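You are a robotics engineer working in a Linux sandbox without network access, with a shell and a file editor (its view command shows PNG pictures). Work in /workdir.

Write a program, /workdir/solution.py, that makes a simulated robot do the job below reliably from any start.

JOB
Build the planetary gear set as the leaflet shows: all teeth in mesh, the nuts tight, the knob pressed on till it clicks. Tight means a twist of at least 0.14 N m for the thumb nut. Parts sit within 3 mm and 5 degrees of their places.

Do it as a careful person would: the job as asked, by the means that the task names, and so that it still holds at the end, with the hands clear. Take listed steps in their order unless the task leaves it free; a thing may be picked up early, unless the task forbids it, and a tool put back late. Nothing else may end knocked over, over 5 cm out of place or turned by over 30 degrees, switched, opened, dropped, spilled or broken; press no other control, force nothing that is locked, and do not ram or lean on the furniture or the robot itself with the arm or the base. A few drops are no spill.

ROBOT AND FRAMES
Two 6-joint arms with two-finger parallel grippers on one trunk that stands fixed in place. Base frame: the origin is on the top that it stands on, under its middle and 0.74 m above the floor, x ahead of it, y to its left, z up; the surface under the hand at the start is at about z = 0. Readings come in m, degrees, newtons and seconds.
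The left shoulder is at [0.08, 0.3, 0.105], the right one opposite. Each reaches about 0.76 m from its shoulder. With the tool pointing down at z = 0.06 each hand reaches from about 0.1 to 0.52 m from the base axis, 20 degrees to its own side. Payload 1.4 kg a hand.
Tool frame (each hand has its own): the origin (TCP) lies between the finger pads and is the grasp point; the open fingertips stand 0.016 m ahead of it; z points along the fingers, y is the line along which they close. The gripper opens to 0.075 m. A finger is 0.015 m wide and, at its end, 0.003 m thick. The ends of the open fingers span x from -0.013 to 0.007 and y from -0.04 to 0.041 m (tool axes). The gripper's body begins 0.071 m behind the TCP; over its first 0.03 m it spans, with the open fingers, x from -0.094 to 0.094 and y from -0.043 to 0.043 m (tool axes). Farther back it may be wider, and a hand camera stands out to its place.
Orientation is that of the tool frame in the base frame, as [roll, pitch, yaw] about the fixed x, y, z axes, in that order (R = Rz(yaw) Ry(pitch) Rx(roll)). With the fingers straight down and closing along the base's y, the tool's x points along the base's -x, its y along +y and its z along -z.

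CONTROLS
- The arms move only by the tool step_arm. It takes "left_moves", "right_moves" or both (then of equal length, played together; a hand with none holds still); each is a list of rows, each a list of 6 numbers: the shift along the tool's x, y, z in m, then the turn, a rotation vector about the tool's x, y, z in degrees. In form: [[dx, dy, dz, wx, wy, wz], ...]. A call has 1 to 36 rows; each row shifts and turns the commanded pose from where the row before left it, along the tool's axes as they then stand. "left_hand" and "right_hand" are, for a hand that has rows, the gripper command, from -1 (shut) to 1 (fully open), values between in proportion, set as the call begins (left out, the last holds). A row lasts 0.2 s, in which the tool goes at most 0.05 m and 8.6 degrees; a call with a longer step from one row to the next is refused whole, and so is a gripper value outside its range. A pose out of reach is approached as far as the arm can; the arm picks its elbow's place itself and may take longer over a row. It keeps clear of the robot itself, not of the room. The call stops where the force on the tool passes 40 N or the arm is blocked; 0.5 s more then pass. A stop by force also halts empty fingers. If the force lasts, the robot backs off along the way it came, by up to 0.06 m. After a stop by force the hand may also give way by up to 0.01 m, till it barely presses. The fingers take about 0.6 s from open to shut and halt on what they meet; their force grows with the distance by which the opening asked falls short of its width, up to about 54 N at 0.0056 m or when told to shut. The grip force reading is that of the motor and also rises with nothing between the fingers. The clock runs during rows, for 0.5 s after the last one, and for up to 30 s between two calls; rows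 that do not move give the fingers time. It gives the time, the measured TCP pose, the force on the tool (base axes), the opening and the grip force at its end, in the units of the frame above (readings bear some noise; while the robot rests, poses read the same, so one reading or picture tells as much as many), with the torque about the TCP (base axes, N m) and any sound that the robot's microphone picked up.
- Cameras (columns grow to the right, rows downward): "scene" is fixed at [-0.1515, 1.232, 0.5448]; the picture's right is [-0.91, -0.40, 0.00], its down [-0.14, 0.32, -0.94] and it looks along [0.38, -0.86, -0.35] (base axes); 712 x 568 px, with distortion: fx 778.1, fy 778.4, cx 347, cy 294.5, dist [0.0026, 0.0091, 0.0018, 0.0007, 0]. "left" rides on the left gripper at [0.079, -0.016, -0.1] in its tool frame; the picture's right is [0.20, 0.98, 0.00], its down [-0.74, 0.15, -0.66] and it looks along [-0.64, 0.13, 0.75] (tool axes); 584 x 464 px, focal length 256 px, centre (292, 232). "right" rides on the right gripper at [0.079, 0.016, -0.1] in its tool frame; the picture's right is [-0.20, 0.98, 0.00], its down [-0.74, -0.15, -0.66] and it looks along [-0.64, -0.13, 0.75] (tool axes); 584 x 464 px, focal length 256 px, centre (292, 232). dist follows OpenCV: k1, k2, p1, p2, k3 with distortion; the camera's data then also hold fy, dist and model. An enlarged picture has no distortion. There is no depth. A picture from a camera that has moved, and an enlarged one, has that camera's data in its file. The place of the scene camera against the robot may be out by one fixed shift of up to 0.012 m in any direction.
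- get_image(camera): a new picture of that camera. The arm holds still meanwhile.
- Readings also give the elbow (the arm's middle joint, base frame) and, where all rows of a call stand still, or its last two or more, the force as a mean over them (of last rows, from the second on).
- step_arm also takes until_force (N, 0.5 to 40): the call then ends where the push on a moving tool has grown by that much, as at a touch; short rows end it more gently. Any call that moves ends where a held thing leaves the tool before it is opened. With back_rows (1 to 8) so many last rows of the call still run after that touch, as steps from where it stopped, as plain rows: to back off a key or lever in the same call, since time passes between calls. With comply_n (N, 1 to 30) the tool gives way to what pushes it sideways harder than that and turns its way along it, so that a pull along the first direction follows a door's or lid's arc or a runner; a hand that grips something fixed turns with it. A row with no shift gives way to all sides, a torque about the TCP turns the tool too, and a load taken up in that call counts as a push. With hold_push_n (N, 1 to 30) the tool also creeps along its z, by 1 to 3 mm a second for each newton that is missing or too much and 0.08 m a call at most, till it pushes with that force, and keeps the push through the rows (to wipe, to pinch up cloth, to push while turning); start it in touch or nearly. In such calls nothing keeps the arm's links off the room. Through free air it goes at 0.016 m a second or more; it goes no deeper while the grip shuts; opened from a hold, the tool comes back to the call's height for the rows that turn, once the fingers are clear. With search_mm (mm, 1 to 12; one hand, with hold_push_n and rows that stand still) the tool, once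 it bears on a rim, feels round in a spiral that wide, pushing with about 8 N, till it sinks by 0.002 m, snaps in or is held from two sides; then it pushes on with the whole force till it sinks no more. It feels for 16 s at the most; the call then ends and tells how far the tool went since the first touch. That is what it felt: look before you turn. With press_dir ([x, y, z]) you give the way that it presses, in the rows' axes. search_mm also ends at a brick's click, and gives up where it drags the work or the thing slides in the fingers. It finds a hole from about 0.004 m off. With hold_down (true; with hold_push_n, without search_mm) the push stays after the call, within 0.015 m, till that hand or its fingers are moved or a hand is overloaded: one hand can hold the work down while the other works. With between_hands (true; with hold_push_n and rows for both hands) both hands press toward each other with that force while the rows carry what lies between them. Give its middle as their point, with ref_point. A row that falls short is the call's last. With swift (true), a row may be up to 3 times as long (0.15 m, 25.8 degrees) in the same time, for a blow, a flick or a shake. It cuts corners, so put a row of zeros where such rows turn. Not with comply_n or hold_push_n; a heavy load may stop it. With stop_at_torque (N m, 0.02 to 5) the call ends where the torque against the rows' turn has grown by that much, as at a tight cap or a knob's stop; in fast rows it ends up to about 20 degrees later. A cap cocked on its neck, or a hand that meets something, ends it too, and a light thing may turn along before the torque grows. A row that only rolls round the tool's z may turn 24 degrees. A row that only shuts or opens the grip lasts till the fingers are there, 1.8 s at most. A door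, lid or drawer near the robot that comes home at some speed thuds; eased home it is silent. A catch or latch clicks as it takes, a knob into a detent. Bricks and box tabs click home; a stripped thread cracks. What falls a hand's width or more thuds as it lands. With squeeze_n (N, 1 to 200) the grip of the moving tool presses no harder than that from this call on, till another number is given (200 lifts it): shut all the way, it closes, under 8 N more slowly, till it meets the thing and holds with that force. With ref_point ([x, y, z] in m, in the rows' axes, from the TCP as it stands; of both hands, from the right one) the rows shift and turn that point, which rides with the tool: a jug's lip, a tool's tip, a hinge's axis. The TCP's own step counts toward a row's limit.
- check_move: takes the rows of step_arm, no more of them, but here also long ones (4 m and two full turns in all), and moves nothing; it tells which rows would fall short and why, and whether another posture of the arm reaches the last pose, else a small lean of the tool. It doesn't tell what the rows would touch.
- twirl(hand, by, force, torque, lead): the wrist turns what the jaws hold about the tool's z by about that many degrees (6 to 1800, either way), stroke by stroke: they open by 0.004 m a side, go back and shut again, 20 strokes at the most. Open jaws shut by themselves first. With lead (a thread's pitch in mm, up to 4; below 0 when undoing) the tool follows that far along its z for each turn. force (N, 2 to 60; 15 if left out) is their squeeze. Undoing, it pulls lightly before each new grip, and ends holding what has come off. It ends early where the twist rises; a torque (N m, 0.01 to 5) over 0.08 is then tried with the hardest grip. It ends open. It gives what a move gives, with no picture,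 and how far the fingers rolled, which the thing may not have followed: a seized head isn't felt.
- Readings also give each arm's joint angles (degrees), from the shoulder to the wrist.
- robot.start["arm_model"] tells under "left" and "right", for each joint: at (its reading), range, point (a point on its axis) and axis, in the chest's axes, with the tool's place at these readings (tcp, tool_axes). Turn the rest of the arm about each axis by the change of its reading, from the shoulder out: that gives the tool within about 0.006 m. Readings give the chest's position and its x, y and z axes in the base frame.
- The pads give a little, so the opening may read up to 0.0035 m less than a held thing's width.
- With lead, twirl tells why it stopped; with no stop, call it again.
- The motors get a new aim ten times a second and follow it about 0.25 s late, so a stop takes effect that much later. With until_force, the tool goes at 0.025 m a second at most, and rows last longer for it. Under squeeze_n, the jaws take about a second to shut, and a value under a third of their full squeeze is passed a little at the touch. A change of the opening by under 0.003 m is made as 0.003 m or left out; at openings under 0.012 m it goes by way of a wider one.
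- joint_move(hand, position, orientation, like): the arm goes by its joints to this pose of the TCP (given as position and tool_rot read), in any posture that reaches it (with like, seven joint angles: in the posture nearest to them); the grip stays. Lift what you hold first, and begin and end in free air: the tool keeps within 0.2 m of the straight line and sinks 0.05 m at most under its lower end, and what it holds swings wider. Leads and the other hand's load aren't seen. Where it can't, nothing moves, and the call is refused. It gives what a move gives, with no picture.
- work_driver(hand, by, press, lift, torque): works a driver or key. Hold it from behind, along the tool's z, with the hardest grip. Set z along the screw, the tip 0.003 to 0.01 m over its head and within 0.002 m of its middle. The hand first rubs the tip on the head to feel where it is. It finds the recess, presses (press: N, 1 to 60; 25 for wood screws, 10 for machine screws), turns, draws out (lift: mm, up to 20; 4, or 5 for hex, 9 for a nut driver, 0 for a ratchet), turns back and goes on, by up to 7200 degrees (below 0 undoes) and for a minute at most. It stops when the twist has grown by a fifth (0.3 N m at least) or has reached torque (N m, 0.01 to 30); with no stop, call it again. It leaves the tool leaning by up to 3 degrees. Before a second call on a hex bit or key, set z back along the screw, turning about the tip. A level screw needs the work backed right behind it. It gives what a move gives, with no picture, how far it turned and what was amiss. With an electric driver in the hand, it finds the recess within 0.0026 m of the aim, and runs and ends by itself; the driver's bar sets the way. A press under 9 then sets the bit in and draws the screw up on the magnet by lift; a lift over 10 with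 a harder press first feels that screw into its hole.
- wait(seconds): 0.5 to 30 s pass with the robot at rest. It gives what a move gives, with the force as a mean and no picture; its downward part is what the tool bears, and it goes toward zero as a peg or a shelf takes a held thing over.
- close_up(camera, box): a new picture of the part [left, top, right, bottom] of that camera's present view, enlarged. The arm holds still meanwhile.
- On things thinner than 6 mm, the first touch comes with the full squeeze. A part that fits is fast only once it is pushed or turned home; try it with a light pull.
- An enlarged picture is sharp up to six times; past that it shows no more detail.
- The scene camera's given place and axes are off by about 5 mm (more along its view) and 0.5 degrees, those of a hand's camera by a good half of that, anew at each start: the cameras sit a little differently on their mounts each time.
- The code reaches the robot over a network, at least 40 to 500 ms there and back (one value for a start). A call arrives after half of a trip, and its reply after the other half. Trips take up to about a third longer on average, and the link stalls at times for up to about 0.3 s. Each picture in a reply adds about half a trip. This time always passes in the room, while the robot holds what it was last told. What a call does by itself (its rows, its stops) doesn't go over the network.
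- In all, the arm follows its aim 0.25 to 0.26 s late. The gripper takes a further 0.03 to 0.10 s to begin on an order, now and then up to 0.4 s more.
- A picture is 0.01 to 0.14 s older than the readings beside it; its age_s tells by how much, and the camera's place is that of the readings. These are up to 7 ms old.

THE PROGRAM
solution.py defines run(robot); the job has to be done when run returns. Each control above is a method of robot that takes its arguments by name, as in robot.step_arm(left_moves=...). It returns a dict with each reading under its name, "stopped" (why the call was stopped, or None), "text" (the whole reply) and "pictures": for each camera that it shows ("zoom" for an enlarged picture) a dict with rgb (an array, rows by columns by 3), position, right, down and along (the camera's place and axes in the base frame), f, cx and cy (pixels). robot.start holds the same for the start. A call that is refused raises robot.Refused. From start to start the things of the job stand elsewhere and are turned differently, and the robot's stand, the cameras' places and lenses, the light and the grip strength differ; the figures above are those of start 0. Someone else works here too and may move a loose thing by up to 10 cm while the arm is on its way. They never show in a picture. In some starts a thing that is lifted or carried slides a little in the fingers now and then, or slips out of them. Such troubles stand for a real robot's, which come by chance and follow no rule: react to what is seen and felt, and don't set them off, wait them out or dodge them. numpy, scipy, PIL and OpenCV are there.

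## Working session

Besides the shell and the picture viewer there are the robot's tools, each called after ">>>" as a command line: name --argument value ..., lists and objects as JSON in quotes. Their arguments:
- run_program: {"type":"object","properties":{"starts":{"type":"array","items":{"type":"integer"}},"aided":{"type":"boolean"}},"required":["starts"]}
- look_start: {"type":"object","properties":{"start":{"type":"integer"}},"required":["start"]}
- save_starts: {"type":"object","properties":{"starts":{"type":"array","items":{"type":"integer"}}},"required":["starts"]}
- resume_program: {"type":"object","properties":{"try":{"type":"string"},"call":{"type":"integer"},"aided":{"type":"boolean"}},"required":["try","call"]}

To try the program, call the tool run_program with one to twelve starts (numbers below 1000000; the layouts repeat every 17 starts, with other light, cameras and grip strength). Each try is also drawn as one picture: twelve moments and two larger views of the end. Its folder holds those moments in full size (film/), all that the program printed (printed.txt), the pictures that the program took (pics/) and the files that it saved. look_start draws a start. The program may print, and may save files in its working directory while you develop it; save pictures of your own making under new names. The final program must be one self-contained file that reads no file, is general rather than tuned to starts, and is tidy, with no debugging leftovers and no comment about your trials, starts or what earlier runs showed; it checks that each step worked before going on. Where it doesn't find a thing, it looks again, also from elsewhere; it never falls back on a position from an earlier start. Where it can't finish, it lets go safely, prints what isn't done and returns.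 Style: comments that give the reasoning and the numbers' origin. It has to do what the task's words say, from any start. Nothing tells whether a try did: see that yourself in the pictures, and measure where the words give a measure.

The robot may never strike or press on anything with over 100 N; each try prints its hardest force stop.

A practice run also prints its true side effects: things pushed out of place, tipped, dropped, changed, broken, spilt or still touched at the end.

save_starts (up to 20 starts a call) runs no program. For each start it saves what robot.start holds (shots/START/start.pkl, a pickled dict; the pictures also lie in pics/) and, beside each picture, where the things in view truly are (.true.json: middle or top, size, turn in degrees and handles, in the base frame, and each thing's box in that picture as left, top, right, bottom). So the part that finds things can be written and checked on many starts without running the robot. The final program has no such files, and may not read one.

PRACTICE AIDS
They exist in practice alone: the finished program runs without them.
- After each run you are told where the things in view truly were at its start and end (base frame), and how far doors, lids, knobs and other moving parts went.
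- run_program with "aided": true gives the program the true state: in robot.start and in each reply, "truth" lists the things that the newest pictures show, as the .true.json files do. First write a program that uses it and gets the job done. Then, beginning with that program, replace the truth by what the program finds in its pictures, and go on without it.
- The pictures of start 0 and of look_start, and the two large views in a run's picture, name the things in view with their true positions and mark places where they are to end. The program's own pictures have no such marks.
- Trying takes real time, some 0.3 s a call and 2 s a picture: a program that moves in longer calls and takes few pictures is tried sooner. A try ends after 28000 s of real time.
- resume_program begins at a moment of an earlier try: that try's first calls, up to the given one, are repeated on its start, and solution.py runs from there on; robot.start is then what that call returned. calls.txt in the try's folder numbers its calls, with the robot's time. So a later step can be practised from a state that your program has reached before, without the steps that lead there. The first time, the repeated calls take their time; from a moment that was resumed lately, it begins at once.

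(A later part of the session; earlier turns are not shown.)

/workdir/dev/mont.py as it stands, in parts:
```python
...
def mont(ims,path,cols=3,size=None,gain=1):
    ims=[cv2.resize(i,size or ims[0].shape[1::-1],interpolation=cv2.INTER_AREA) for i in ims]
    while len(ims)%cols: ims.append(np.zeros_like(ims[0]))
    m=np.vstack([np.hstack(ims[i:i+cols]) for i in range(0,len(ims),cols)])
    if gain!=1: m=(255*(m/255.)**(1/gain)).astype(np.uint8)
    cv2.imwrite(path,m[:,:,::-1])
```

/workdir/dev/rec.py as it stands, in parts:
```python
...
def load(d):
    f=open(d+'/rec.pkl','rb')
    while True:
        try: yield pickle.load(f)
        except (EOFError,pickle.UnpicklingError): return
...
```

>>> run_program --starts '[153,154,155,156,157,158,159,160,161,162,163,164]' --aided false

```text
start 153: the program ran to its end; ended at 1655 s after 925 calls; force stops 0; side effects: none; picture: runs/041_start153/film.png
truly, at the start (base frame, m): gear stand middle [0.32, 0.087, 0.038], turned -87.0 degrees; short spacer middle [0.435, 0.359, 0.004], turned -168.0 degrees; sealed bearing middle [0.42, 0.491, 0.004], turned 102.0 degrees; planet gear middle [0.343, 0.309, 0.011], turned -128.0 degrees; sun gear middle [0.254, 0.222, 0.019], turned 26.0 degrees; long spacer middle [0.247, -0.126, 0.013], turned 120.0 degrees; short spacer middle [0.33, 0.201, 0.004], turned 150.0 degrees; sealed bearing middle [0.203, 0.444, 0.004], turned -86.0 degrees; ring gear middle [0.366, -0.306, 0.009], turned 55.0 degrees; planet gear middle [0.181, 0.219, 0.011], turned -20.0 degrees; long spacer middle [0.274, -0.174, 0.013], turned 106.0 degrees; short spacer middle [0.401, -0.061, 0.004], turned -57.0 degrees; sealed bearing middle [0.45, 0.271, 0.004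], turned 144.0 degrees; planet gear middle [0.455, 0.097, 0.011], turned 20.0 degrees; long spacer middle [0.182, -0.164, 0.013], turned 70.0 degrees; carrier plate middle [0.168, 0.018, 0.004], turned 15.0 degrees
truly, at the end (base frame, m): gear stand middle [0.32, 0.087, 0.038], turned -86.0 degrees; short spacer middle [0.301, 0.117, 0.018], turned -93.0 degrees; sealed bearing middle [0.304, 0.055, 0.025], turned -11.0 degrees; planet gear middle [0.301, 0.118, 0.033], turned -167.0 degrees; sun gear middle [0.32, 0.087, 0.041], turned 40.0 degrees; long spacer middle [0.356, 0.089, 0.042], turned 154.0 degrees; short spacer middle [0.355, 0.089, 0.018], turned 66.0 degrees; ring gear middle [0.322, 0.088, 0.031], turned 36.0 degrees; planet gear middle [0.355, 0.089, 0.033], turned -61.0 degrees; long spacer middle [0.305, 0.055, 0.042], turned 125.0 degrees; short spacer middle [0.304, 0.055, 0.018], turned -67.0 degrees; sealed bearing middle [0.301, 0.117, 0.025], turned -177.0 degrees; planet gear middle [0.304, 0.055, 0.033], turned -112.0 degrees; long spacer middle [0.3, 0.117, 0.042], turned 118.0 degrees; carrier plate middle [0.315, 0.095, 0.059], turned 33.0 degrees; thumb nut middle [0.304, 0.055, 0.071], turned -164.0 degrees
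Trying again: the bearing is not as it was seen
The gear set is built: nuts tight, knob clicked on.

start 154: the program ran to its end; ended at 1812 s after 1113 calls; force stops 0; side effects: none; picture: runs/041_start154/film.png
truly, at the start (base frame, m): gear stand middle [0.463, -0.307, 0.038], turned -46.0 degrees; short spacer middle [0.284, 0.039, 0.004], turned 84.0 degrees; sealed bearing middle [0.221, -0.179, 0.004], turned 16.0 degrees; planet gear middle [0.285, -0.241, 0.011], turned -33.0 degrees; sun gear middle [0.298, -0.126, 0.019], turned 164.0 degrees; long spacer middle [0.439, -0.12, 0.013], turned 83.0 degrees; short spacer middle [0.159, -0.271, 0.004], turned -176.0 degrees; sealed bearing middle [0.385, -0.078, 0.004], turned 89.0 degrees; ring gear middle [0.823, -0.399, 0.009], turned -176.0 degrees; planet gear middle [0.366, 0.089, 0.011], turned -140.0 degrees; long spacer middle [0.377, -0.387, 0.013], turned 61.0 degrees; short spacer middle [0.361, -0.253, 0.004], turned -8.0 degrees; sealed bearing middle [0.38, -0.157, 0.004], turned 13.0 degrees; planet gear middle [0.099, -0.134, 0.011], turned -143.0 degrees; long spacer middle [0.685, -0.431, 0.013], turned 170.0 degrees; carrier plate middle [0.287, -0.495, 0.004], turned 143.0 degrees
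truly, at the end (base frame, m): gear stand middle [0.463, -0.307, 0.038], turned -46.0 degrees; planet gear middle [0.489, -0.282, 0.033], turned -44.0 degrees; sun gear middle [0.463, -0.307, 0.041], turned -176.0 degrees; long spacer middle [0.471, -0.342, 0.042], turned 19.0 degrees; ring gear middle [0.463, -0.307, 0.031], turned -168.0 degrees; planet gear middle [0.472, -0.342, 0.033], turned 138.0 degrees; long spacer middle [0.488, -0.282, 0.042], turned 72.0 degrees; planet gear middle [0.429, -0.297, 0.033], turned 136.0 degrees; long spacer middle [0.429, -0.297, 0.042], turned -180.0 degrees; carrier plate middle [0.454, -0.304, 0.059], turned 74.0 degrees; thumb nut middle [0.489, -0.282, 0.071], turned -145.0 degrees; thumb nut middle [0.471, -0.342, 0.071], turned 161.0 degrees; thumb nut middle [0.428, -0.297, 0.071], turned -140.0 degrees; hand knob middle [0.463, -0.307, 0.073], turned 89.0 degrees; leaflet middle [-0.167, 0.575, 0.133], turned -45.0 degrees; leaflet middle [0.121, 0.864, 0.133], turned 135.0 degrees
Trying again: the fingers do not get down round the planet gear
Trying again: the fingers do not get down round the planet gear
The gear set is built: nuts tight, knob clicked on.

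start 155: the program ran to its end; ended at 1745 s after 1132 calls; force stops 0; side effects: none; picture: runs/041_start155/film.png
truly, at the start (base frame, m): gear stand middle [0.446, -0.383, 0.038], turned -48.0 degrees; short spacer middle [0.331, -0.106, 0.004], turned -27.0 degrees; sealed bearing middle [0.356, -0.507, 0.004], turned -44.0 degrees; planet gear middle [0.12, -0.207, 0.011], turned 122.0 degrees; sun gear middle [0.211, -0.212, 0.019], turned -54.0 degrees; long spacer middle [0.273, -0.46, 0.013], turned -59.0 degrees; short spacer middle [0.377, -0.287, 0.004], turned -77.0 degrees; sealed bearing middle [0.193, -0.123, 0.004], turned -26.0 degrees; ring gear middle [0.615, -0.499, 0.009], turned -44.0 degrees; planet gear middle [0.302, 0.019, 0.011], turned -84.0 degrees; long spacer middle [0.319, -0.438, 0.013], turned 14.0 degrees; short spacer middle [0.558, -0.293, 0.004], turned -21.0 degrees; sealed bearing middle [0.466, -0.212, 0.004], turned -83.0 degrees; planet gear middle [0.304, -0.299, 0.011], turned 65.0 degrees; long spacer middle [0.452, -0.545, 0.013], turned 131.0 degrees; carrier plate middle [0.522, -0.678, 0.004], turned 150.0 degrees
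truly, at the end (base frame, m): gear stand middle [0.446, -0.383, 0.038], turned -48.0 degrees; planet gear middle [0.412, -0.371, 0.033], turned 87.0 degrees; sun gear middle [0.446, -0.383, 0.041], turned -42.0 degrees; long spacer middle [0.472, -0.36, 0.042], turned -49.0 degrees; ring gear middle [0.447, -0.382, 0.031], turned 125.0 degrees; planet gear middle [0.454, -0.418, 0.033], turned -166.0 degrees; long spacer middle [0.412, -0.371, 0.042], turned 37.0 degrees; planet gear middle [0.472, -0.359, 0.033], turned 64.0 degrees; long spacer middle [0.453, -0.418, 0.042], turned 143.0 degrees; carrier plate middle [0.447, -0.391, 0.059], turned -168.0 degrees; thumb nut middle [0.473, -0.359, 0.071], turned 54.0 degrees; thumb nut middle [0.453, -0.418, 0.071], turned 127.0 degrees; thumb nut middle [0.412, -0.372, 0.071], turned -59.0 degrees; hand knob middle [0.446, -0.383, 0.073], turned 177.0 degrees; leaflet middle [0.121, 0.793, 0.133], turned 135.0 degrees; leaflet middle [-0.167, 0.505, 0.133], turned -45.0 degrees
The gear set is built: nuts tight, knob clicked on.

start 156: the program ran to its end; ended at 1707 s after 947 calls; force stops 0; side effects: none; picture: runs/041_start156/film.png
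truly, at the start (base frame, m): gear stand middle [0.336, -0.434, 0.038], turned 64.0 degrees; short spacer middle [0.216, -0.054, 0.004], turned -173.0 degrees; sealed bearing middle [0.272, -0.012, 0.004], turned 36.0 degrees; sun gear middle [0.491, -0.061, 0.019], turned -121.0 degrees; long spacer middle [0.283, -0.208, 0.013], turned 167.0 degrees; short spacer middle [0.37, -0.192, 0.004], turned 2.0 degrees; sealed bearing middle [0.334, -0.268, 0.004], turned 99.0 degrees; ring gear middle [0.426, -0.652, 0.009], turned 161.0 degrees; planet gear middle [0.144, -0.201, 0.011], turned -61.0 degrees; long spacer middle [0.13, -0.454, 0.013], turned 42.0 degrees; short spacer middle [0.304, -0.113, 0.004], turned 111.0 degrees; sealed bearing middle [0.508, 0.017, 0.004], turned -110.0 degrees; planet gear middle [0.42, -0.187, 0.011], turned -84.0 degrees; long spacer middle [0.407, -0.247, 0.013], turned 148.0 degrees; carrier plate middle [0.152, -0.369, 0.004], turned 92.0 degrees; thumb nut middle [0.147, -0.511, 0.007], turned -43.0 degrees
truly, at the end (base frame, m): gear stand middle [0.336, -0.434, 0.038], turned 64.0 degrees; planet gear middle [0.339, -0.47, 0.033], turned 176.0 degrees; sun gear middle [0.336, -0.434, 0.041], turned -146.0 degrees; long spacer middle [0.338, -0.47, 0.042], turned 113.0 degrees; ring gear middle [0.336, -0.433, 0.031], turned 171.0 degrees; planet gear middle [0.304, -0.418, 0.033], turned -84.0 degrees; long spacer middle [0.303, -0.418, 0.042], turned 78.0 degrees; sealed bearing middle [0.366, -0.414, 0.025], turned -178.0 degrees; planet gear middle [0.365, -0.414, 0.033], turned -133.0 degrees; carrier plate middle [0.336, -0.443, 0.059], turned -176.0 degrees; thumb nut middle [0.303, -0.418, 0.071], turned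 -1.0 degrees; thumb nut middle [0.338, -0.47, 0.071], turned 139.0 degrees; thumb nut middle [0.366, -0.414, 0.071], turned -172.0 degrees; hand knob middle [0.336, -0.434, 0.073], turned -176.0 degrees; purple tray middle [0.19, 0.425, 0.014], turned -93.0 degrees; head carriage middle [0.188, 0.725, 0.051], turned -90.0 degrees
Trying again: the planet gear is not as it was seen
Trying again: the ring gear slipped out
Trying again: the stand is not where it was
Trying again: the carrier slipped out
The gear set is built: nuts tight, knob clicked on.

start 157: the program ran to its end; ended at 2046 s after 1138 calls; force stops 0; side effects: none; picture: runs/041_start157/film.png
truly, at the start (base frame, m): gear stand middle [0.324, -0.179, 0.038], turned -45.0 degrees; sealed bearing middle [0.448, -0.065, 0.004], turned 166.0 degrees; planet gear middle [0.16, 0.064, 0.011], turned 100.0 degrees; sun gear middle [0.061, 0.057, 0.019], turned 10.0 degrees; long spacer middle [0.347, 0.017, 0.013], turned -146.0 degrees; short spacer middle [0.155, -0.131, 0.004], turned -97.0 degrees; sealed bearing middle [0.285, -0.047, 0.004], turned -125.0 degrees; ring gear middle [0.703, -0.347, 0.009], turned 22.0 degrees; planet gear middle [0.068, -0.087, 0.011], turned -30.0 degrees; long spacer middle [0.162, -0.028, 0.013], turned -157.0 degrees; short spacer middle [0.239, 0.177, 0.004], turned -124.0 degrees; sealed bearing middle [0.001, -0.118, 0.004], turned -59.0 degrees; planet gear middle [0.142, 0.226, 0.011], turned 171.0 degrees; carrier plate middle [0.47, -0.376, 0.004], turned -114.0 degrees; thumb nut middle [0.465, -0.245, 0.007], turned -127.0 degrees; thumb nut middle [0.421, -0.274, 0.007], turned 113.0 degrees
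truly, at the end (base frame, m): gear stand middle [0.323, -0.177, 0.038], turned -44.0 degrees; planet gear middle [0.289, -0.169, 0.033], turned 35.0 degrees; sun gear middle [0.323, -0.178, 0.041], turned -28.0 degrees; long spacer middle [0.333, -0.212, 0.042], turned -88.0 degrees; ring gear middle [0.323, -0.177, 0.031], turned 89.0 degrees; planet gear middle [0.348, -0.152, 0.033], turned -67.0 degrees; long spacer middle [0.289, -0.169, 0.042], turned 160.0 degrees; planet gear middle [0.333, -0.212, 0.033], turned 34.0 degrees; long spacer middle [0.349, -0.151, 0.042], turned -131.0 degrees; carrier plate middle [0.326, -0.186, 0.059], turned -164.0 degrees; thumb nut middle [0.333, -0.212, 0.071], turned -128.0 degrees; thumb nut middle [0.288, -0.169, 0.071], turned 116.0 degrees; thumb nut middle [0.348, -0.152, 0.071], turned 16.0 degrees; hand knob middle [0.323, -0.178, 0.073], turned -164.0 degrees
Trying again: the planet gear slipped out
Trying again: the ring gear slipped out
The gear set is built: nuts tight, knob clicked on.

start 158: the program ran to its end; ended at 1858 s after 1124 calls; force stops 0; side effects: none; picture: runs/041_start158/film.png
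truly, at the start (base frame, m): gear stand middle [0.416, -0.268, 0.038], turned -43.0 degrees; short spacer middle [0.484, -0.142, 0.004], turned 146.0 degrees; sealed bearing middle [0.28, -0.15, 0.004], turned 178.0 degrees; planet gear middle [0.133, -0.207, 0.011], turned -112.0 degrees; sun gear middle [0.361, 0.078, 0.019], turned 68.0 degrees; long spacer middle [0.557, -0.305, 0.013], turned 70.0 degrees; short spacer middle [0.314, -0.077, 0.004], turned -154.0 degrees; sealed bearing middle [0.245, -0.189, 0.004], turned 91.0 degrees; ring gear middle [0.77, -0.479, 0.009], turned 31.0 degrees; planet gear middle [0.321, -0.435, 0.011], turned -2.0 degrees; long spacer middle [0.514, -0.164, 0.013], turned 7.0 degrees; short spacer middle [0.203, -0.325, 0.004], turned -1.0 degrees; sealed bearing middle [0.583, -0.268, 0.004], turned -163.0 degrees; planet gear middle [0.38, -0.11, 0.011], turned 131.0 degrees; long spacer middle [0.387, -0.405, 0.013], turned 150.0 degrees; carrier plate middle [0.643, -0.63, 0.004], turned 88.0 degrees
truly, at the end (base frame, m): gear stand middle [0.416, -0.268, 0.038], turned -44.0 degrees; planet gear middle [0.441, -0.242, 0.033], turned -84.0 degrees; sun gear middle [0.416, -0.267, 0.041], turned 31.0 degrees; long spacer middle [0.426, -0.302, 0.042], turned 39.0 degrees; ring gear middle [0.416, -0.267, 0.031], turned 36.0 degrees; planet gear middle [0.381, -0.259, 0.033], turned 19.0 degrees; long spacer middle [0.381, -0.259, 0.042], turned -23.0 degrees; planet gear middle [0.426, -0.302, 0.033], turned 95.0 degrees; long spacer middle [0.441, -0.241, 0.042], turned -149.0 degrees; carrier plate middle [0.419, -0.277, 0.059], turned -164.0 degrees; thumb nut middle [0.426, -0.302, 0.071], turned 172.0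 degrees; thumb nut middle [0.381, -0.259, 0.071], turned 85.0 degrees; thumb nut middle [0.441, -0.241, 0.071], turned 81.0 degrees; hand knob middle [0.416, -0.267, 0.073], turned 136.0 degrees; leaflet middle [-0.167, 0.575, 0.133], turned -45.0 degrees; leaflet middle [0.121, 0.864, 0.133], turned 135.0 degrees
The gear set is built: nuts tight, knob clicked on.

start 159: the program ran to its end; ended at 1871 s after 1365 calls; force stops 0; side effects: none; picture: runs/041_start159/film.png
truly, at the start (base frame, m): gear stand middle [0.38, -0.3, 0.038], turned -42.0 degrees; short spacer middle [0.292, -0.197, 0.004], turned 113.0 degrees; sealed bearing middle [0.16, 0.055, 0.004], turned 36.0 degrees; planet gear middle [0.237, -0.084, 0.011], turned -41.0 degrees; sun gear middle [0.22, 0.028, 0.019], turned -48.0 degrees; long spacer middle [0.457, -0.455, 0.013], turned -26.0 degrees; short spacer middle [0.471, -0.407, 0.004], turned -36.0 degrees; sealed bearing middle [0.119, -0.061, 0.004], turned 167.0 degrees; ring gear middle [0.652, -0.437, 0.009], turned -144.0 degrees; planet gear middle [0.217, -0.165, 0.011], turned 30.0 degrees; long spacer middle [0.332, -0.45, 0.013], turned 172.0 degrees; short spacer middle [0.539, -0.397, 0.004], turned -66.0 degrees; sealed bearing middle [0.253, -0.348, 0.004], turned -70.0 degrees; planet gear middle [0.134, -0.368, 0.011], turned 20.0 degrees; long spacer middle [0.451, -0.159, 0.013], turned -155.0 degrees; carrier plate middle [0.416, -0.576, 0.004], turned -178.0 degrees
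truly, at the end (base frame, m): gear stand middle [0.38, -0.3, 0.038], turned -42.0 degrees; planet gear middle [0.345, -0.293, 0.033], turned -91.0 degrees; sun gear middle [0.38, -0.3, 0.041], turned -63.0 degrees; long spacer middle [0.345, -0.293, 0.042], turned 97.0 degrees; ring gear middle [0.381, -0.3, 0.031], turned -135.0 degrees; planet gear middle [0.404, -0.274, 0.033], turned -14.0 degrees; long spacer middle [0.392, -0.334, 0.042], turned -155.0 degrees; planet gear middle [0.392, -0.334, 0.033], turned 14.0 degrees; long spacer middle [0.404, -0.274, 0.042], turned -93.0 degrees; carrier plate middle [0.386, -0.293, 0.059], turned -42.0 degrees; thumb nut middle [0.391, -0.334, 0.071], turned -151.0 degrees; thumb nut middle [0.404, -0.273, 0.071], turned 54.0 degrees; thumb nut middle [0.345, -0.293, 0.071], turned 53.0 degrees; hand knob middle [0.38, -0.3, 0.073], turned 124.0 degrees; leaflet middle [0.05, 0.864, 0.133], turned 135.0 degrees; leaflet middle [-0.238, 0.575, 0.133], turned -45.0 degrees
Trying again: the planet gear has to be taken another way
The gear set is built: nuts tight, knob clicked on.

start 160: the program ran to its end; ended at 1481 s after 898 calls; force stops 0; side effects: none; picture: runs/041_start160/film.png
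truly, at the start (base frame, m): gear stand middle [0.372, 0.195, 0.038], turned 176.0 degrees; sealed bearing middle [0.188, 0.299, 0.004], turned 151.0 degrees; planet gear middle [0.385, 0.343, 0.011], turned -97.0 degrees; sun gear middle [0.423, 0.595, 0.019], turned -83.0 degrees; long spacer middle [0.281, 0.048, 0.013], turned 82.0 degrees; short spacer middle [0.151, 0.169, 0.004], turned -89.0 degrees; sealed bearing middle [0.213, 0.423, 0.004], turned -107.0 degrees; ring gear middle [0.408, -0.209, 0.009], turned 14.0 degrees; planet gear middle [0.128, 0.454, 0.011], turned -156.0 degrees; short spacer middle [0.312, 0.538, 0.004], turned 98.0 degrees; sealed bearing middle [0.437, 0.479, 0.004], turned 30.0 degrees; planet gear middle [0.268, 0.335, 0.011], turned 108.0 degrees; long spacer middle [0.487, -0.038, 0.013], turned -114.0 degrees; carrier plate middle [0.354, 0.025, 0.004], turned -97.0 degrees; thumb nut middle [0.225, 0.164, 0.007], turned 73.0 degrees; thumb nut middle [0.231, 0.226, 0.007], turned 65.0 degrees
truly, at the end (base frame, m): gear stand middle [0.372, 0.195, 0.038], turned 176.0 degrees; planet gear middle [0.342, 0.215, 0.033], turned -126.0 degrees; sun gear middle [0.371, 0.195, 0.041], turned -104.0 degrees; long spacer middle [0.404, 0.211, 0.042], turned 111.0 degrees; ring gear middle [0.372, 0.196, 0.031], turned 103.0 degrees; planet gear middle [0.37, 0.16, 0.033], turned 107.0 degrees; long spacer middle [0.369, 0.159, 0.042], turned -67.0 degrees; sealed bearing middle [0.342, 0.215, 0.025], turned -3.0 degrees; planet gear middle [0.404, 0.211, 0.033], turned 82.0 degrees; long spacer middle [0.342, 0.215, 0.042], turned -86.0 degrees; carrier plate middle [0.379, 0.199, 0.059], turned -63.0 degrees; thumb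 nut middle [0.404, 0.211, 0.071], turned 96.0 degrees; thumb nut middle [0.369, 0.159, 0.071], turned 97.0 degrees; thumb nut middle [0.342, 0.215, 0.071], turned -74.0 degrees; hand knob middle [0.371, 0.195, 0.073], turned 132.0 degrees
Trying again: the bearing is not as it was seen
The gear set is built: nuts tight, knob clicked on.

start 161: the program ran to its end; ended at 1486 s after 962 calls; force stops 0; side effects: none; picture: runs/041_start161/film.png
truly, at the start (base frame, m): gear stand middle [0.398, -0.385, 0.038], turned 34.0 degrees; short spacer middle [0.388, -0.192, 0.004], turned 48.0 degrees; sealed bearing middle [0.225, -0.163, 0.004], turned 139.0 degrees; planet gear middle [0.175, -0.341, 0.011], turned 54.0 degrees; sun gear middle [0.071, -0.149, 0.019], turned -156.0 degrees; long spacer middle [0.48, -0.151, 0.013], turned -32.0 degrees; short spacer middle [0.264, -0.291, 0.004], turned -87.0 degrees; sealed bearing middle [0.52, -0.26, 0.004], turned 44.0 degrees; ring gear middle [0.712, -0.446, 0.009], turned -41.0 degrees; planet gear middle [0.469, -0.225, 0.011], turned -48.0 degrees; long spacer middle [0.31, -0.245, 0.013], turned -32.0 degrees; short spacer middle [0.537, -0.424, 0.004], turned 8.0 degrees; sealed bearing middle [0.341, -0.174, 0.004], turned 132.0 degrees; planet gear middle [0.416, -0.125, 0.011], turned -3.0 degrees; long spacer middle [0.479, -0.512, 0.013], turned -9.0 degrees; carrier plate middle [0.533, -0.611, 0.004], turned -99.0 degrees
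truly, at the end (base frame, m): gear stand middle [0.398, -0.385, 0.038], turned 34.0 degrees; planet gear middle [0.378, -0.355, 0.033], turned 90.0 degrees; sun gear middle [0.398, -0.385, 0.041], turned 116.0 degrees; long spacer middle [0.382, -0.417, 0.042], turned -164.0 degrees; ring gear middle [0.399, -0.385, 0.031], turned -2.0 degrees; planet gear middle [0.434, -0.382, 0.033], turned -89.0 degrees; planet gear middle [0.382, -0.417, 0.033], turned -62.0 degrees; long spacer middle [0.434, -0.382, 0.042], turned -111.0 degrees; carrier plate middle [0.407, -0.384, 0.059], turned -86.0 degrees; thumb nut middle [0.378, -0.355, 0.071], turned -55.0 degrees; thumb nut middle [0.434, -0.382, 0.071], turned -1.0 degrees; thumb nut middle [0.382, -0.417, 0.071], turned -156.0 degrees; hand knob middle [0.398, -0.385, 0.073], turned 4.0 degrees; leaflet middle [-0.167, 0.575, 0.133], turned -45.0 degrees; leaflet middle [0.121, 0.864, 0.133], turned 135.0 degrees
Trying again: the fingers do not get down round the sun gear
The gear set is built: nuts tight, knob clicked on.

start 162: the program ran to its end; ended at 1843 s after 1350 calls; force stops 0; side effects: none; picture: runs/041_start162/film.png
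truly, at the start (base frame, m): gear stand middle [0.187, -0.414, 0.038], turned 66.0 degrees; short spacer middle [0.267, -0.528, 0.004], turned -11.0 degrees; sealed bearing middle [0.436, -0.293, 0.004], turned 124.0 degrees; planet gear middle [0.035, -0.144, 0.011], turned -71.0 degrees; sun gear middle [0.376, -0.16, 0.019], turned -76.0 degrees; long spacer middle [0.357, -0.43, 0.013], turned -160.0 degrees; short spacer middle [0.171, -0.062, 0.004], turned -52.0 degrees; sealed bearing middle [0.433, -0.391, 0.004], turned 61.0 degrees; ring gear middle [0.749, -0.456, 0.009], turned 20.0 degrees; planet gear middle [0.313, -0.306, 0.011], turned 152.0 degrees; long spacer middle [0.469, -0.451, 0.013], turned -91.0 degrees; short spacer middle [0.358, -0.227, 0.004], turned -17.0 degrees; sealed bearing middle [0.215, -0.027, 0.004], turned -90.0 degrees; planet gear middle [0.213, -0.134, 0.011], turned -166.0 degrees; long spacer middle [0.461, -0.534, 0.013], turned -90.0 degrees; carrier plate middle [0.568, -0.553, 0.004], turned -107.0 degrees
truly, at the end (base frame, m): gear stand middle [0.183, -0.416, 0.038], turned 62.0 degrees; planet gear middle [0.152, -0.399, 0.033], turned 155.0 degrees; sun gear middle [0.183, -0.416, 0.041], turned -124.0 degrees; ring gear middle [0.184, -0.416, 0.031], turned -17.0 degrees; planet gear middle [0.214, -0.397, 0.033], turned 78.0 degrees; long spacer middle [0.185, -0.452, 0.042], turned -31.0 degrees; planet gear middle [0.185, -0.452, 0.033], turned 105.0 degrees; long spacer middle [0.214, -0.397, 0.042], turned -91.0 degrees; carrier plate middle [0.183, -0.425, 0.059], turned -178.0 degrees; thumb nut middle [0.213, -0.397, 0.071], turned -8.0 degrees; thumb nut middle [0.184, -0.452, 0.071],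 turned -113.0 degrees; thumb nut middle [0.151, -0.399, 0.071], turned 62.0 degrees; hand knob middle [0.183, -0.416, 0.073], turned -58.0 degrees; leaflet middle [0.05, 0.793, 0.133], turned 135.0 degrees; leaflet middle [-0.238, 0.505, 0.133], turned -45.0 degrees
Trying again: the planet gear is not as it was seen
The gear set is built: nuts tight, knob clicked on.

start 163: the program ran to its end; ended at 1548 s after 978 calls; force stops 0; side effects: none; picture: runs/041_start163/film.png
truly, at the start (base frame, m): gear stand middle [0.349, -0.331, 0.038], turned -47.0 degrees; short spacer middle [0.209, -0.275, 0.004], turned 26.0 degrees; sealed bearing middle [0.415, -0.22, 0.004], turned 90.0 degrees; planet gear middle [0.178, -0.121, 0.011], turned -2.0 degrees; long spacer middle [0.616, -0.542, 0.013], turned 16.0 degrees; short spacer middle [0.103, -0.051, 0.004], turned -112.0 degrees; sealed bearing middle [0.217, -0.378, 0.004], turned 48.0 degrees; ring gear middle [0.663, -0.426, 0.009], turned -28.0 degrees; planet gear middle [0.312, -0.132, 0.011], turned -10.0 degrees; long spacer middle [0.464, -0.559, 0.013], turned 161.0 degrees; short spacer middle [0.444, -0.498, 0.004], turned -96.0 degrees; sealed bearing middle [0.165, -0.256, 0.004], turned 8.0 degrees; planet gear middle [0.259, -0.072, 0.011], turned -95.0 degrees; long spacer middle [0.43, -0.414, 0.013], turned 65.0 degrees; carrier plate middle [0.231, -0.484, 0.004], turned 55.0 degrees; thumb nut middle [0.339, -0.677, 0.007], turned -100.0 degrees
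truly, at the end (base frame, m): gear stand middle [0.348, -0.331, 0.038], turned -47.0 degrees; planet gear middle [0.375, -0.306, 0.033], turned -64.0 degrees; sun gear middle [0.348, -0.331, 0.041], turned 66.0 degrees; long spacer middle [0.357, -0.366, 0.042], turned 29.0 degrees; ring gear middle [0.349, -0.331, 0.031], turned -53.0 degrees; planet gear middle [0.314, -0.32, 0.033], turned -39.0 degrees; long spacer middle [0.314, -0.32, 0.042], turned -155.0 degrees; planet gear middle [0.356, -0.366, 0.033], turned -140.0 degrees; long spacer middle [0.375, -0.306, 0.042], turned 109.0 degrees; carrier plate middle [0.35, -0.339, 0.059], turned -167.0 degrees; thumb nut middle [0.356, -0.366, 0.071], turned 59.0 degrees; thumb nut middle [0.374, -0.306, 0.071], turned 108.0 degrees; thumb nut middle [0.314, -0.32, 0.071], turned 169.0 degrees; hand knob middle [0.348, -0.331, 0.073], turned -91.0 degrees; leaflet middle [0.015, 0.828, 0.133], turned 135.0 degrees
The gear set is built: nuts tight, knob clicked on.

start 164: the program ran to its end; ended at 1505 s after 950 calls; force stops 0; side effects: none; picture: runs/041_start164/film.png
truly, at the start (base frame, m): gear stand middle [0.31, 0.164, 0.038], turned -97.0 degrees; short spacer middle [0.429, 0.22, 0.004], turned 124.0 degrees; sealed bearing middle [0.407, 0.279, 0.004], turned -174.0 degrees; planet gear middle [0.458, 0.528, 0.011], turned 19.0 degrees; sun gear middle [0.34, 0.515, 0.019], turned -22.0 degrees; long spacer middle [0.182, 0.172, 0.013], turned -161.0 degrees; short spacer middle [0.445, 0.078, 0.004], turned -42.0 degrees; sealed bearing middle [0.365, 0.434, 0.004], turned -56.0 degrees; ring gear middle [0.39, -0.171, 0.009], turned 170.0 degrees; planet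 gear middle [0.403, 0.348, 0.011], turned -108.0 degrees; short spacer middle [0.449, 0.162, 0.004], turned -167.0 degrees; sealed bearing middle [0.262, 0.387, 0.004], turned 108.0 degrees; planet gear middle [0.243, 0.322, 0.011], turned 96.0 degrees; carrier plate middle [0.124, -0.126, 0.004], turned 7.0 degrees; thumb nut middle [0.299, 0.026, 0.007], turned 149.0 degrees; thumb nut middle [0.152, 0.289, 0.007], turned -72.0 degrees
truly, at the end (base frame, m): gear stand middle [0.31, 0.164, 0.038], turned -97.0 degrees; short spacer middle [0.345, 0.159, 0.018], turned 151.0 degrees; sealed bearing middle [0.289, 0.135, 0.025], turned 158.0 degrees; planet gear middle [0.289, 0.135, 0.033], turned -125.0 degrees; sun gear middle [0.31, 0.164, 0.041], turned -74.0 degrees; long spacer middle [0.346, 0.159, 0.042], turned -121.0 degrees; short spacer middle [0.289, 0.135, 0.018], turned 31.0 degrees; sealed bearing middle [0.296, 0.196, 0.025], turned -63.0 degrees; ring gear middle [0.31, 0.163, 0.031], turned 167.0 degrees; planet gear middle [0.296, 0.196, 0.033], turned -153.0 degrees; long spacer middle [0.289, 0.135, 0.042], turned -10.0 degrees; short spacer middle [0.296, 0.196, 0.018], turned 129.0 degrees; planet gear middle [0.346, 0.159, 0.033], turned 54.0 degrees; long spacer middle [0.296, 0.196, 0.042], turned -71.0 degrees; carrier plate middle [0.307, 0.172, 0.059], turned 23.0 degrees; thumb nut middle [0.346, 0.16, 0.071], turned 164.0 degrees
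Trying again: the short spacer is not as it was seen
The gear set is built: nuts tight, knob clicked on.
```

```bash
cd /workdir; cmp solution.py dev/solution_041.py && echo same; wc -l solution.py; ls runs | grep '^041' ; ls runs/$(ls runs | grep '^041' | head -1); cat dev/mont.py
```

```text
same
2104 solution.py
041_start153
041_start154
041_start155
041_start156
041_start157
041_start158
041_start159
041_start160
041_start161
041_start162
041_start163
041_start164
calls.txt
film
film.png
pics
printed.txt
solution.py
import cv2,numpy as np
def mont(ims,path,cols=3,size=None,gain=1):
    ims=[cv2.resize(i,size or ims[0].shape[1::-1],interpolation=cv2.INTER_AREA) for i in ims]
    while len(ims)%cols: ims.append(np.zeros_like(ims[0]))
    m=np.vstack([np.hstack(ims[i:i+cols]) for i in range(0,len(ims),cols)])
    if gain!=1: m=(255*(m/255.)**(1/gain)).astype(np.uint8)
    cv2.imwrite(path,m[:,:,::-1])
```

```bash
cd /workdir/dev; cat > /tmp/m41.py <<'E'
import glob,json,cv2,os,sys
sys.path.insert(0,'/workdir/dev')
from mont import mont
pre=sys.argv[1]
ims=[];ends=[]
for r in sorted(glob.glob(f'/workdir/runs/{pre}_*')):
    z=[p for p in sorted(glob.glob(r+'/pics/*_zoom.png')) if json.load(open(p[:-4]+'.json')).get('f',0)<900]
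    f=sorted(glob.glob(r+'/film/11_*'))
    print(r,os.path.basename(z[-1]) if z else None,[os.path.basename(x) for x in f])
    a=cv2.imread(z[-1])[:,:,::-1].copy(); b=cv2.imread(f[0])[:,:,::-1].copy()
    for im in (a,b): cv2.putText(im,r[-3:],(10,40),0,1.3,(255,255,0),3)
    ims.append(a); ends.append(b)
mont(ims,f'/workdir/dev/end_{pre}_a.png',4,size=(400,318),gain=1.3)
mont(ends,f'/workdir/dev/end_{pre}_b.png',4,size=(400,318),gain=1.3)
E
python /tmp/m41.py 041
```

```text
/workdir/runs/041_start153 959_zoom.png ['11_1655s.png']
/workdir/runs/041_start154 932_zoom.png ['11_1812s.png']
/workdir/runs/041_start155 971_zoom.png ['11_1745s.png']
/workdir/runs/041_start156 986_zoom.png ['11_1707s.png']
/workdir/runs/041_start157 957_zoom.png ['11_2046s.png']
/workdir/runs/041_start158 998_zoom.png ['11_1858s.png']
/workdir/runs/041_start159 998_zoom.png ['11_1871s.png']
/workdir/runs/041_start160 936_zoom.png ['11_1481s.png']
/workdir/runs/041_start161 999_zoom.png ['11_1486s.png']
/workdir/runs/041_start162 999_zoom.png ['11_1843s.png']
/workdir/runs/041_start163 914_zoom.png ['11_1548s.png']
/workdir/runs/041_start164 989_zoom.png ['11_1505s.png']
```

```bash
cd /workdir/dev; sed -i "s|sorted(glob.glob(r+'/pics/\*_zoom.png'))|sorted(glob.glob(r+'/pics/*_zoom.png'),key=lambda p:int(os.path.basename(p).split('_')[0]))|" /tmp/m41.py; python /tmp/m41.py 041
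```

```text
/workdir/runs/041_start153 959_zoom.png ['11_1655s.png']
/workdir/runs/041_start154 1149_zoom.png ['11_1812s.png']
/workdir/runs/041_start155 1166_zoom.png ['11_1745s.png']
/workdir/runs/041_start156 986_zoom.png ['11_1707s.png']
/workdir/runs/041_start157 1185_zoom.png ['11_2046s.png']
/workdir/runs/041_start158 1168_zoom.png ['11_1858s.png']
/workdir/runs/041_start159 1405_zoom.png ['11_1871s.png']
/workdir/runs/041_start160 936_zoom.png ['11_1481s.png']
/workdir/runs/041_start161 1003_zoom.png ['11_1486s.png']
/workdir/runs/041_start162 1402_zoom.png ['11_1843s.png']
/workdir/runs/041_start163 1017_zoom.png ['11_1548s.png']
/workdir/runs/041_start164 989_zoom.png ['11_1505s.png']
```

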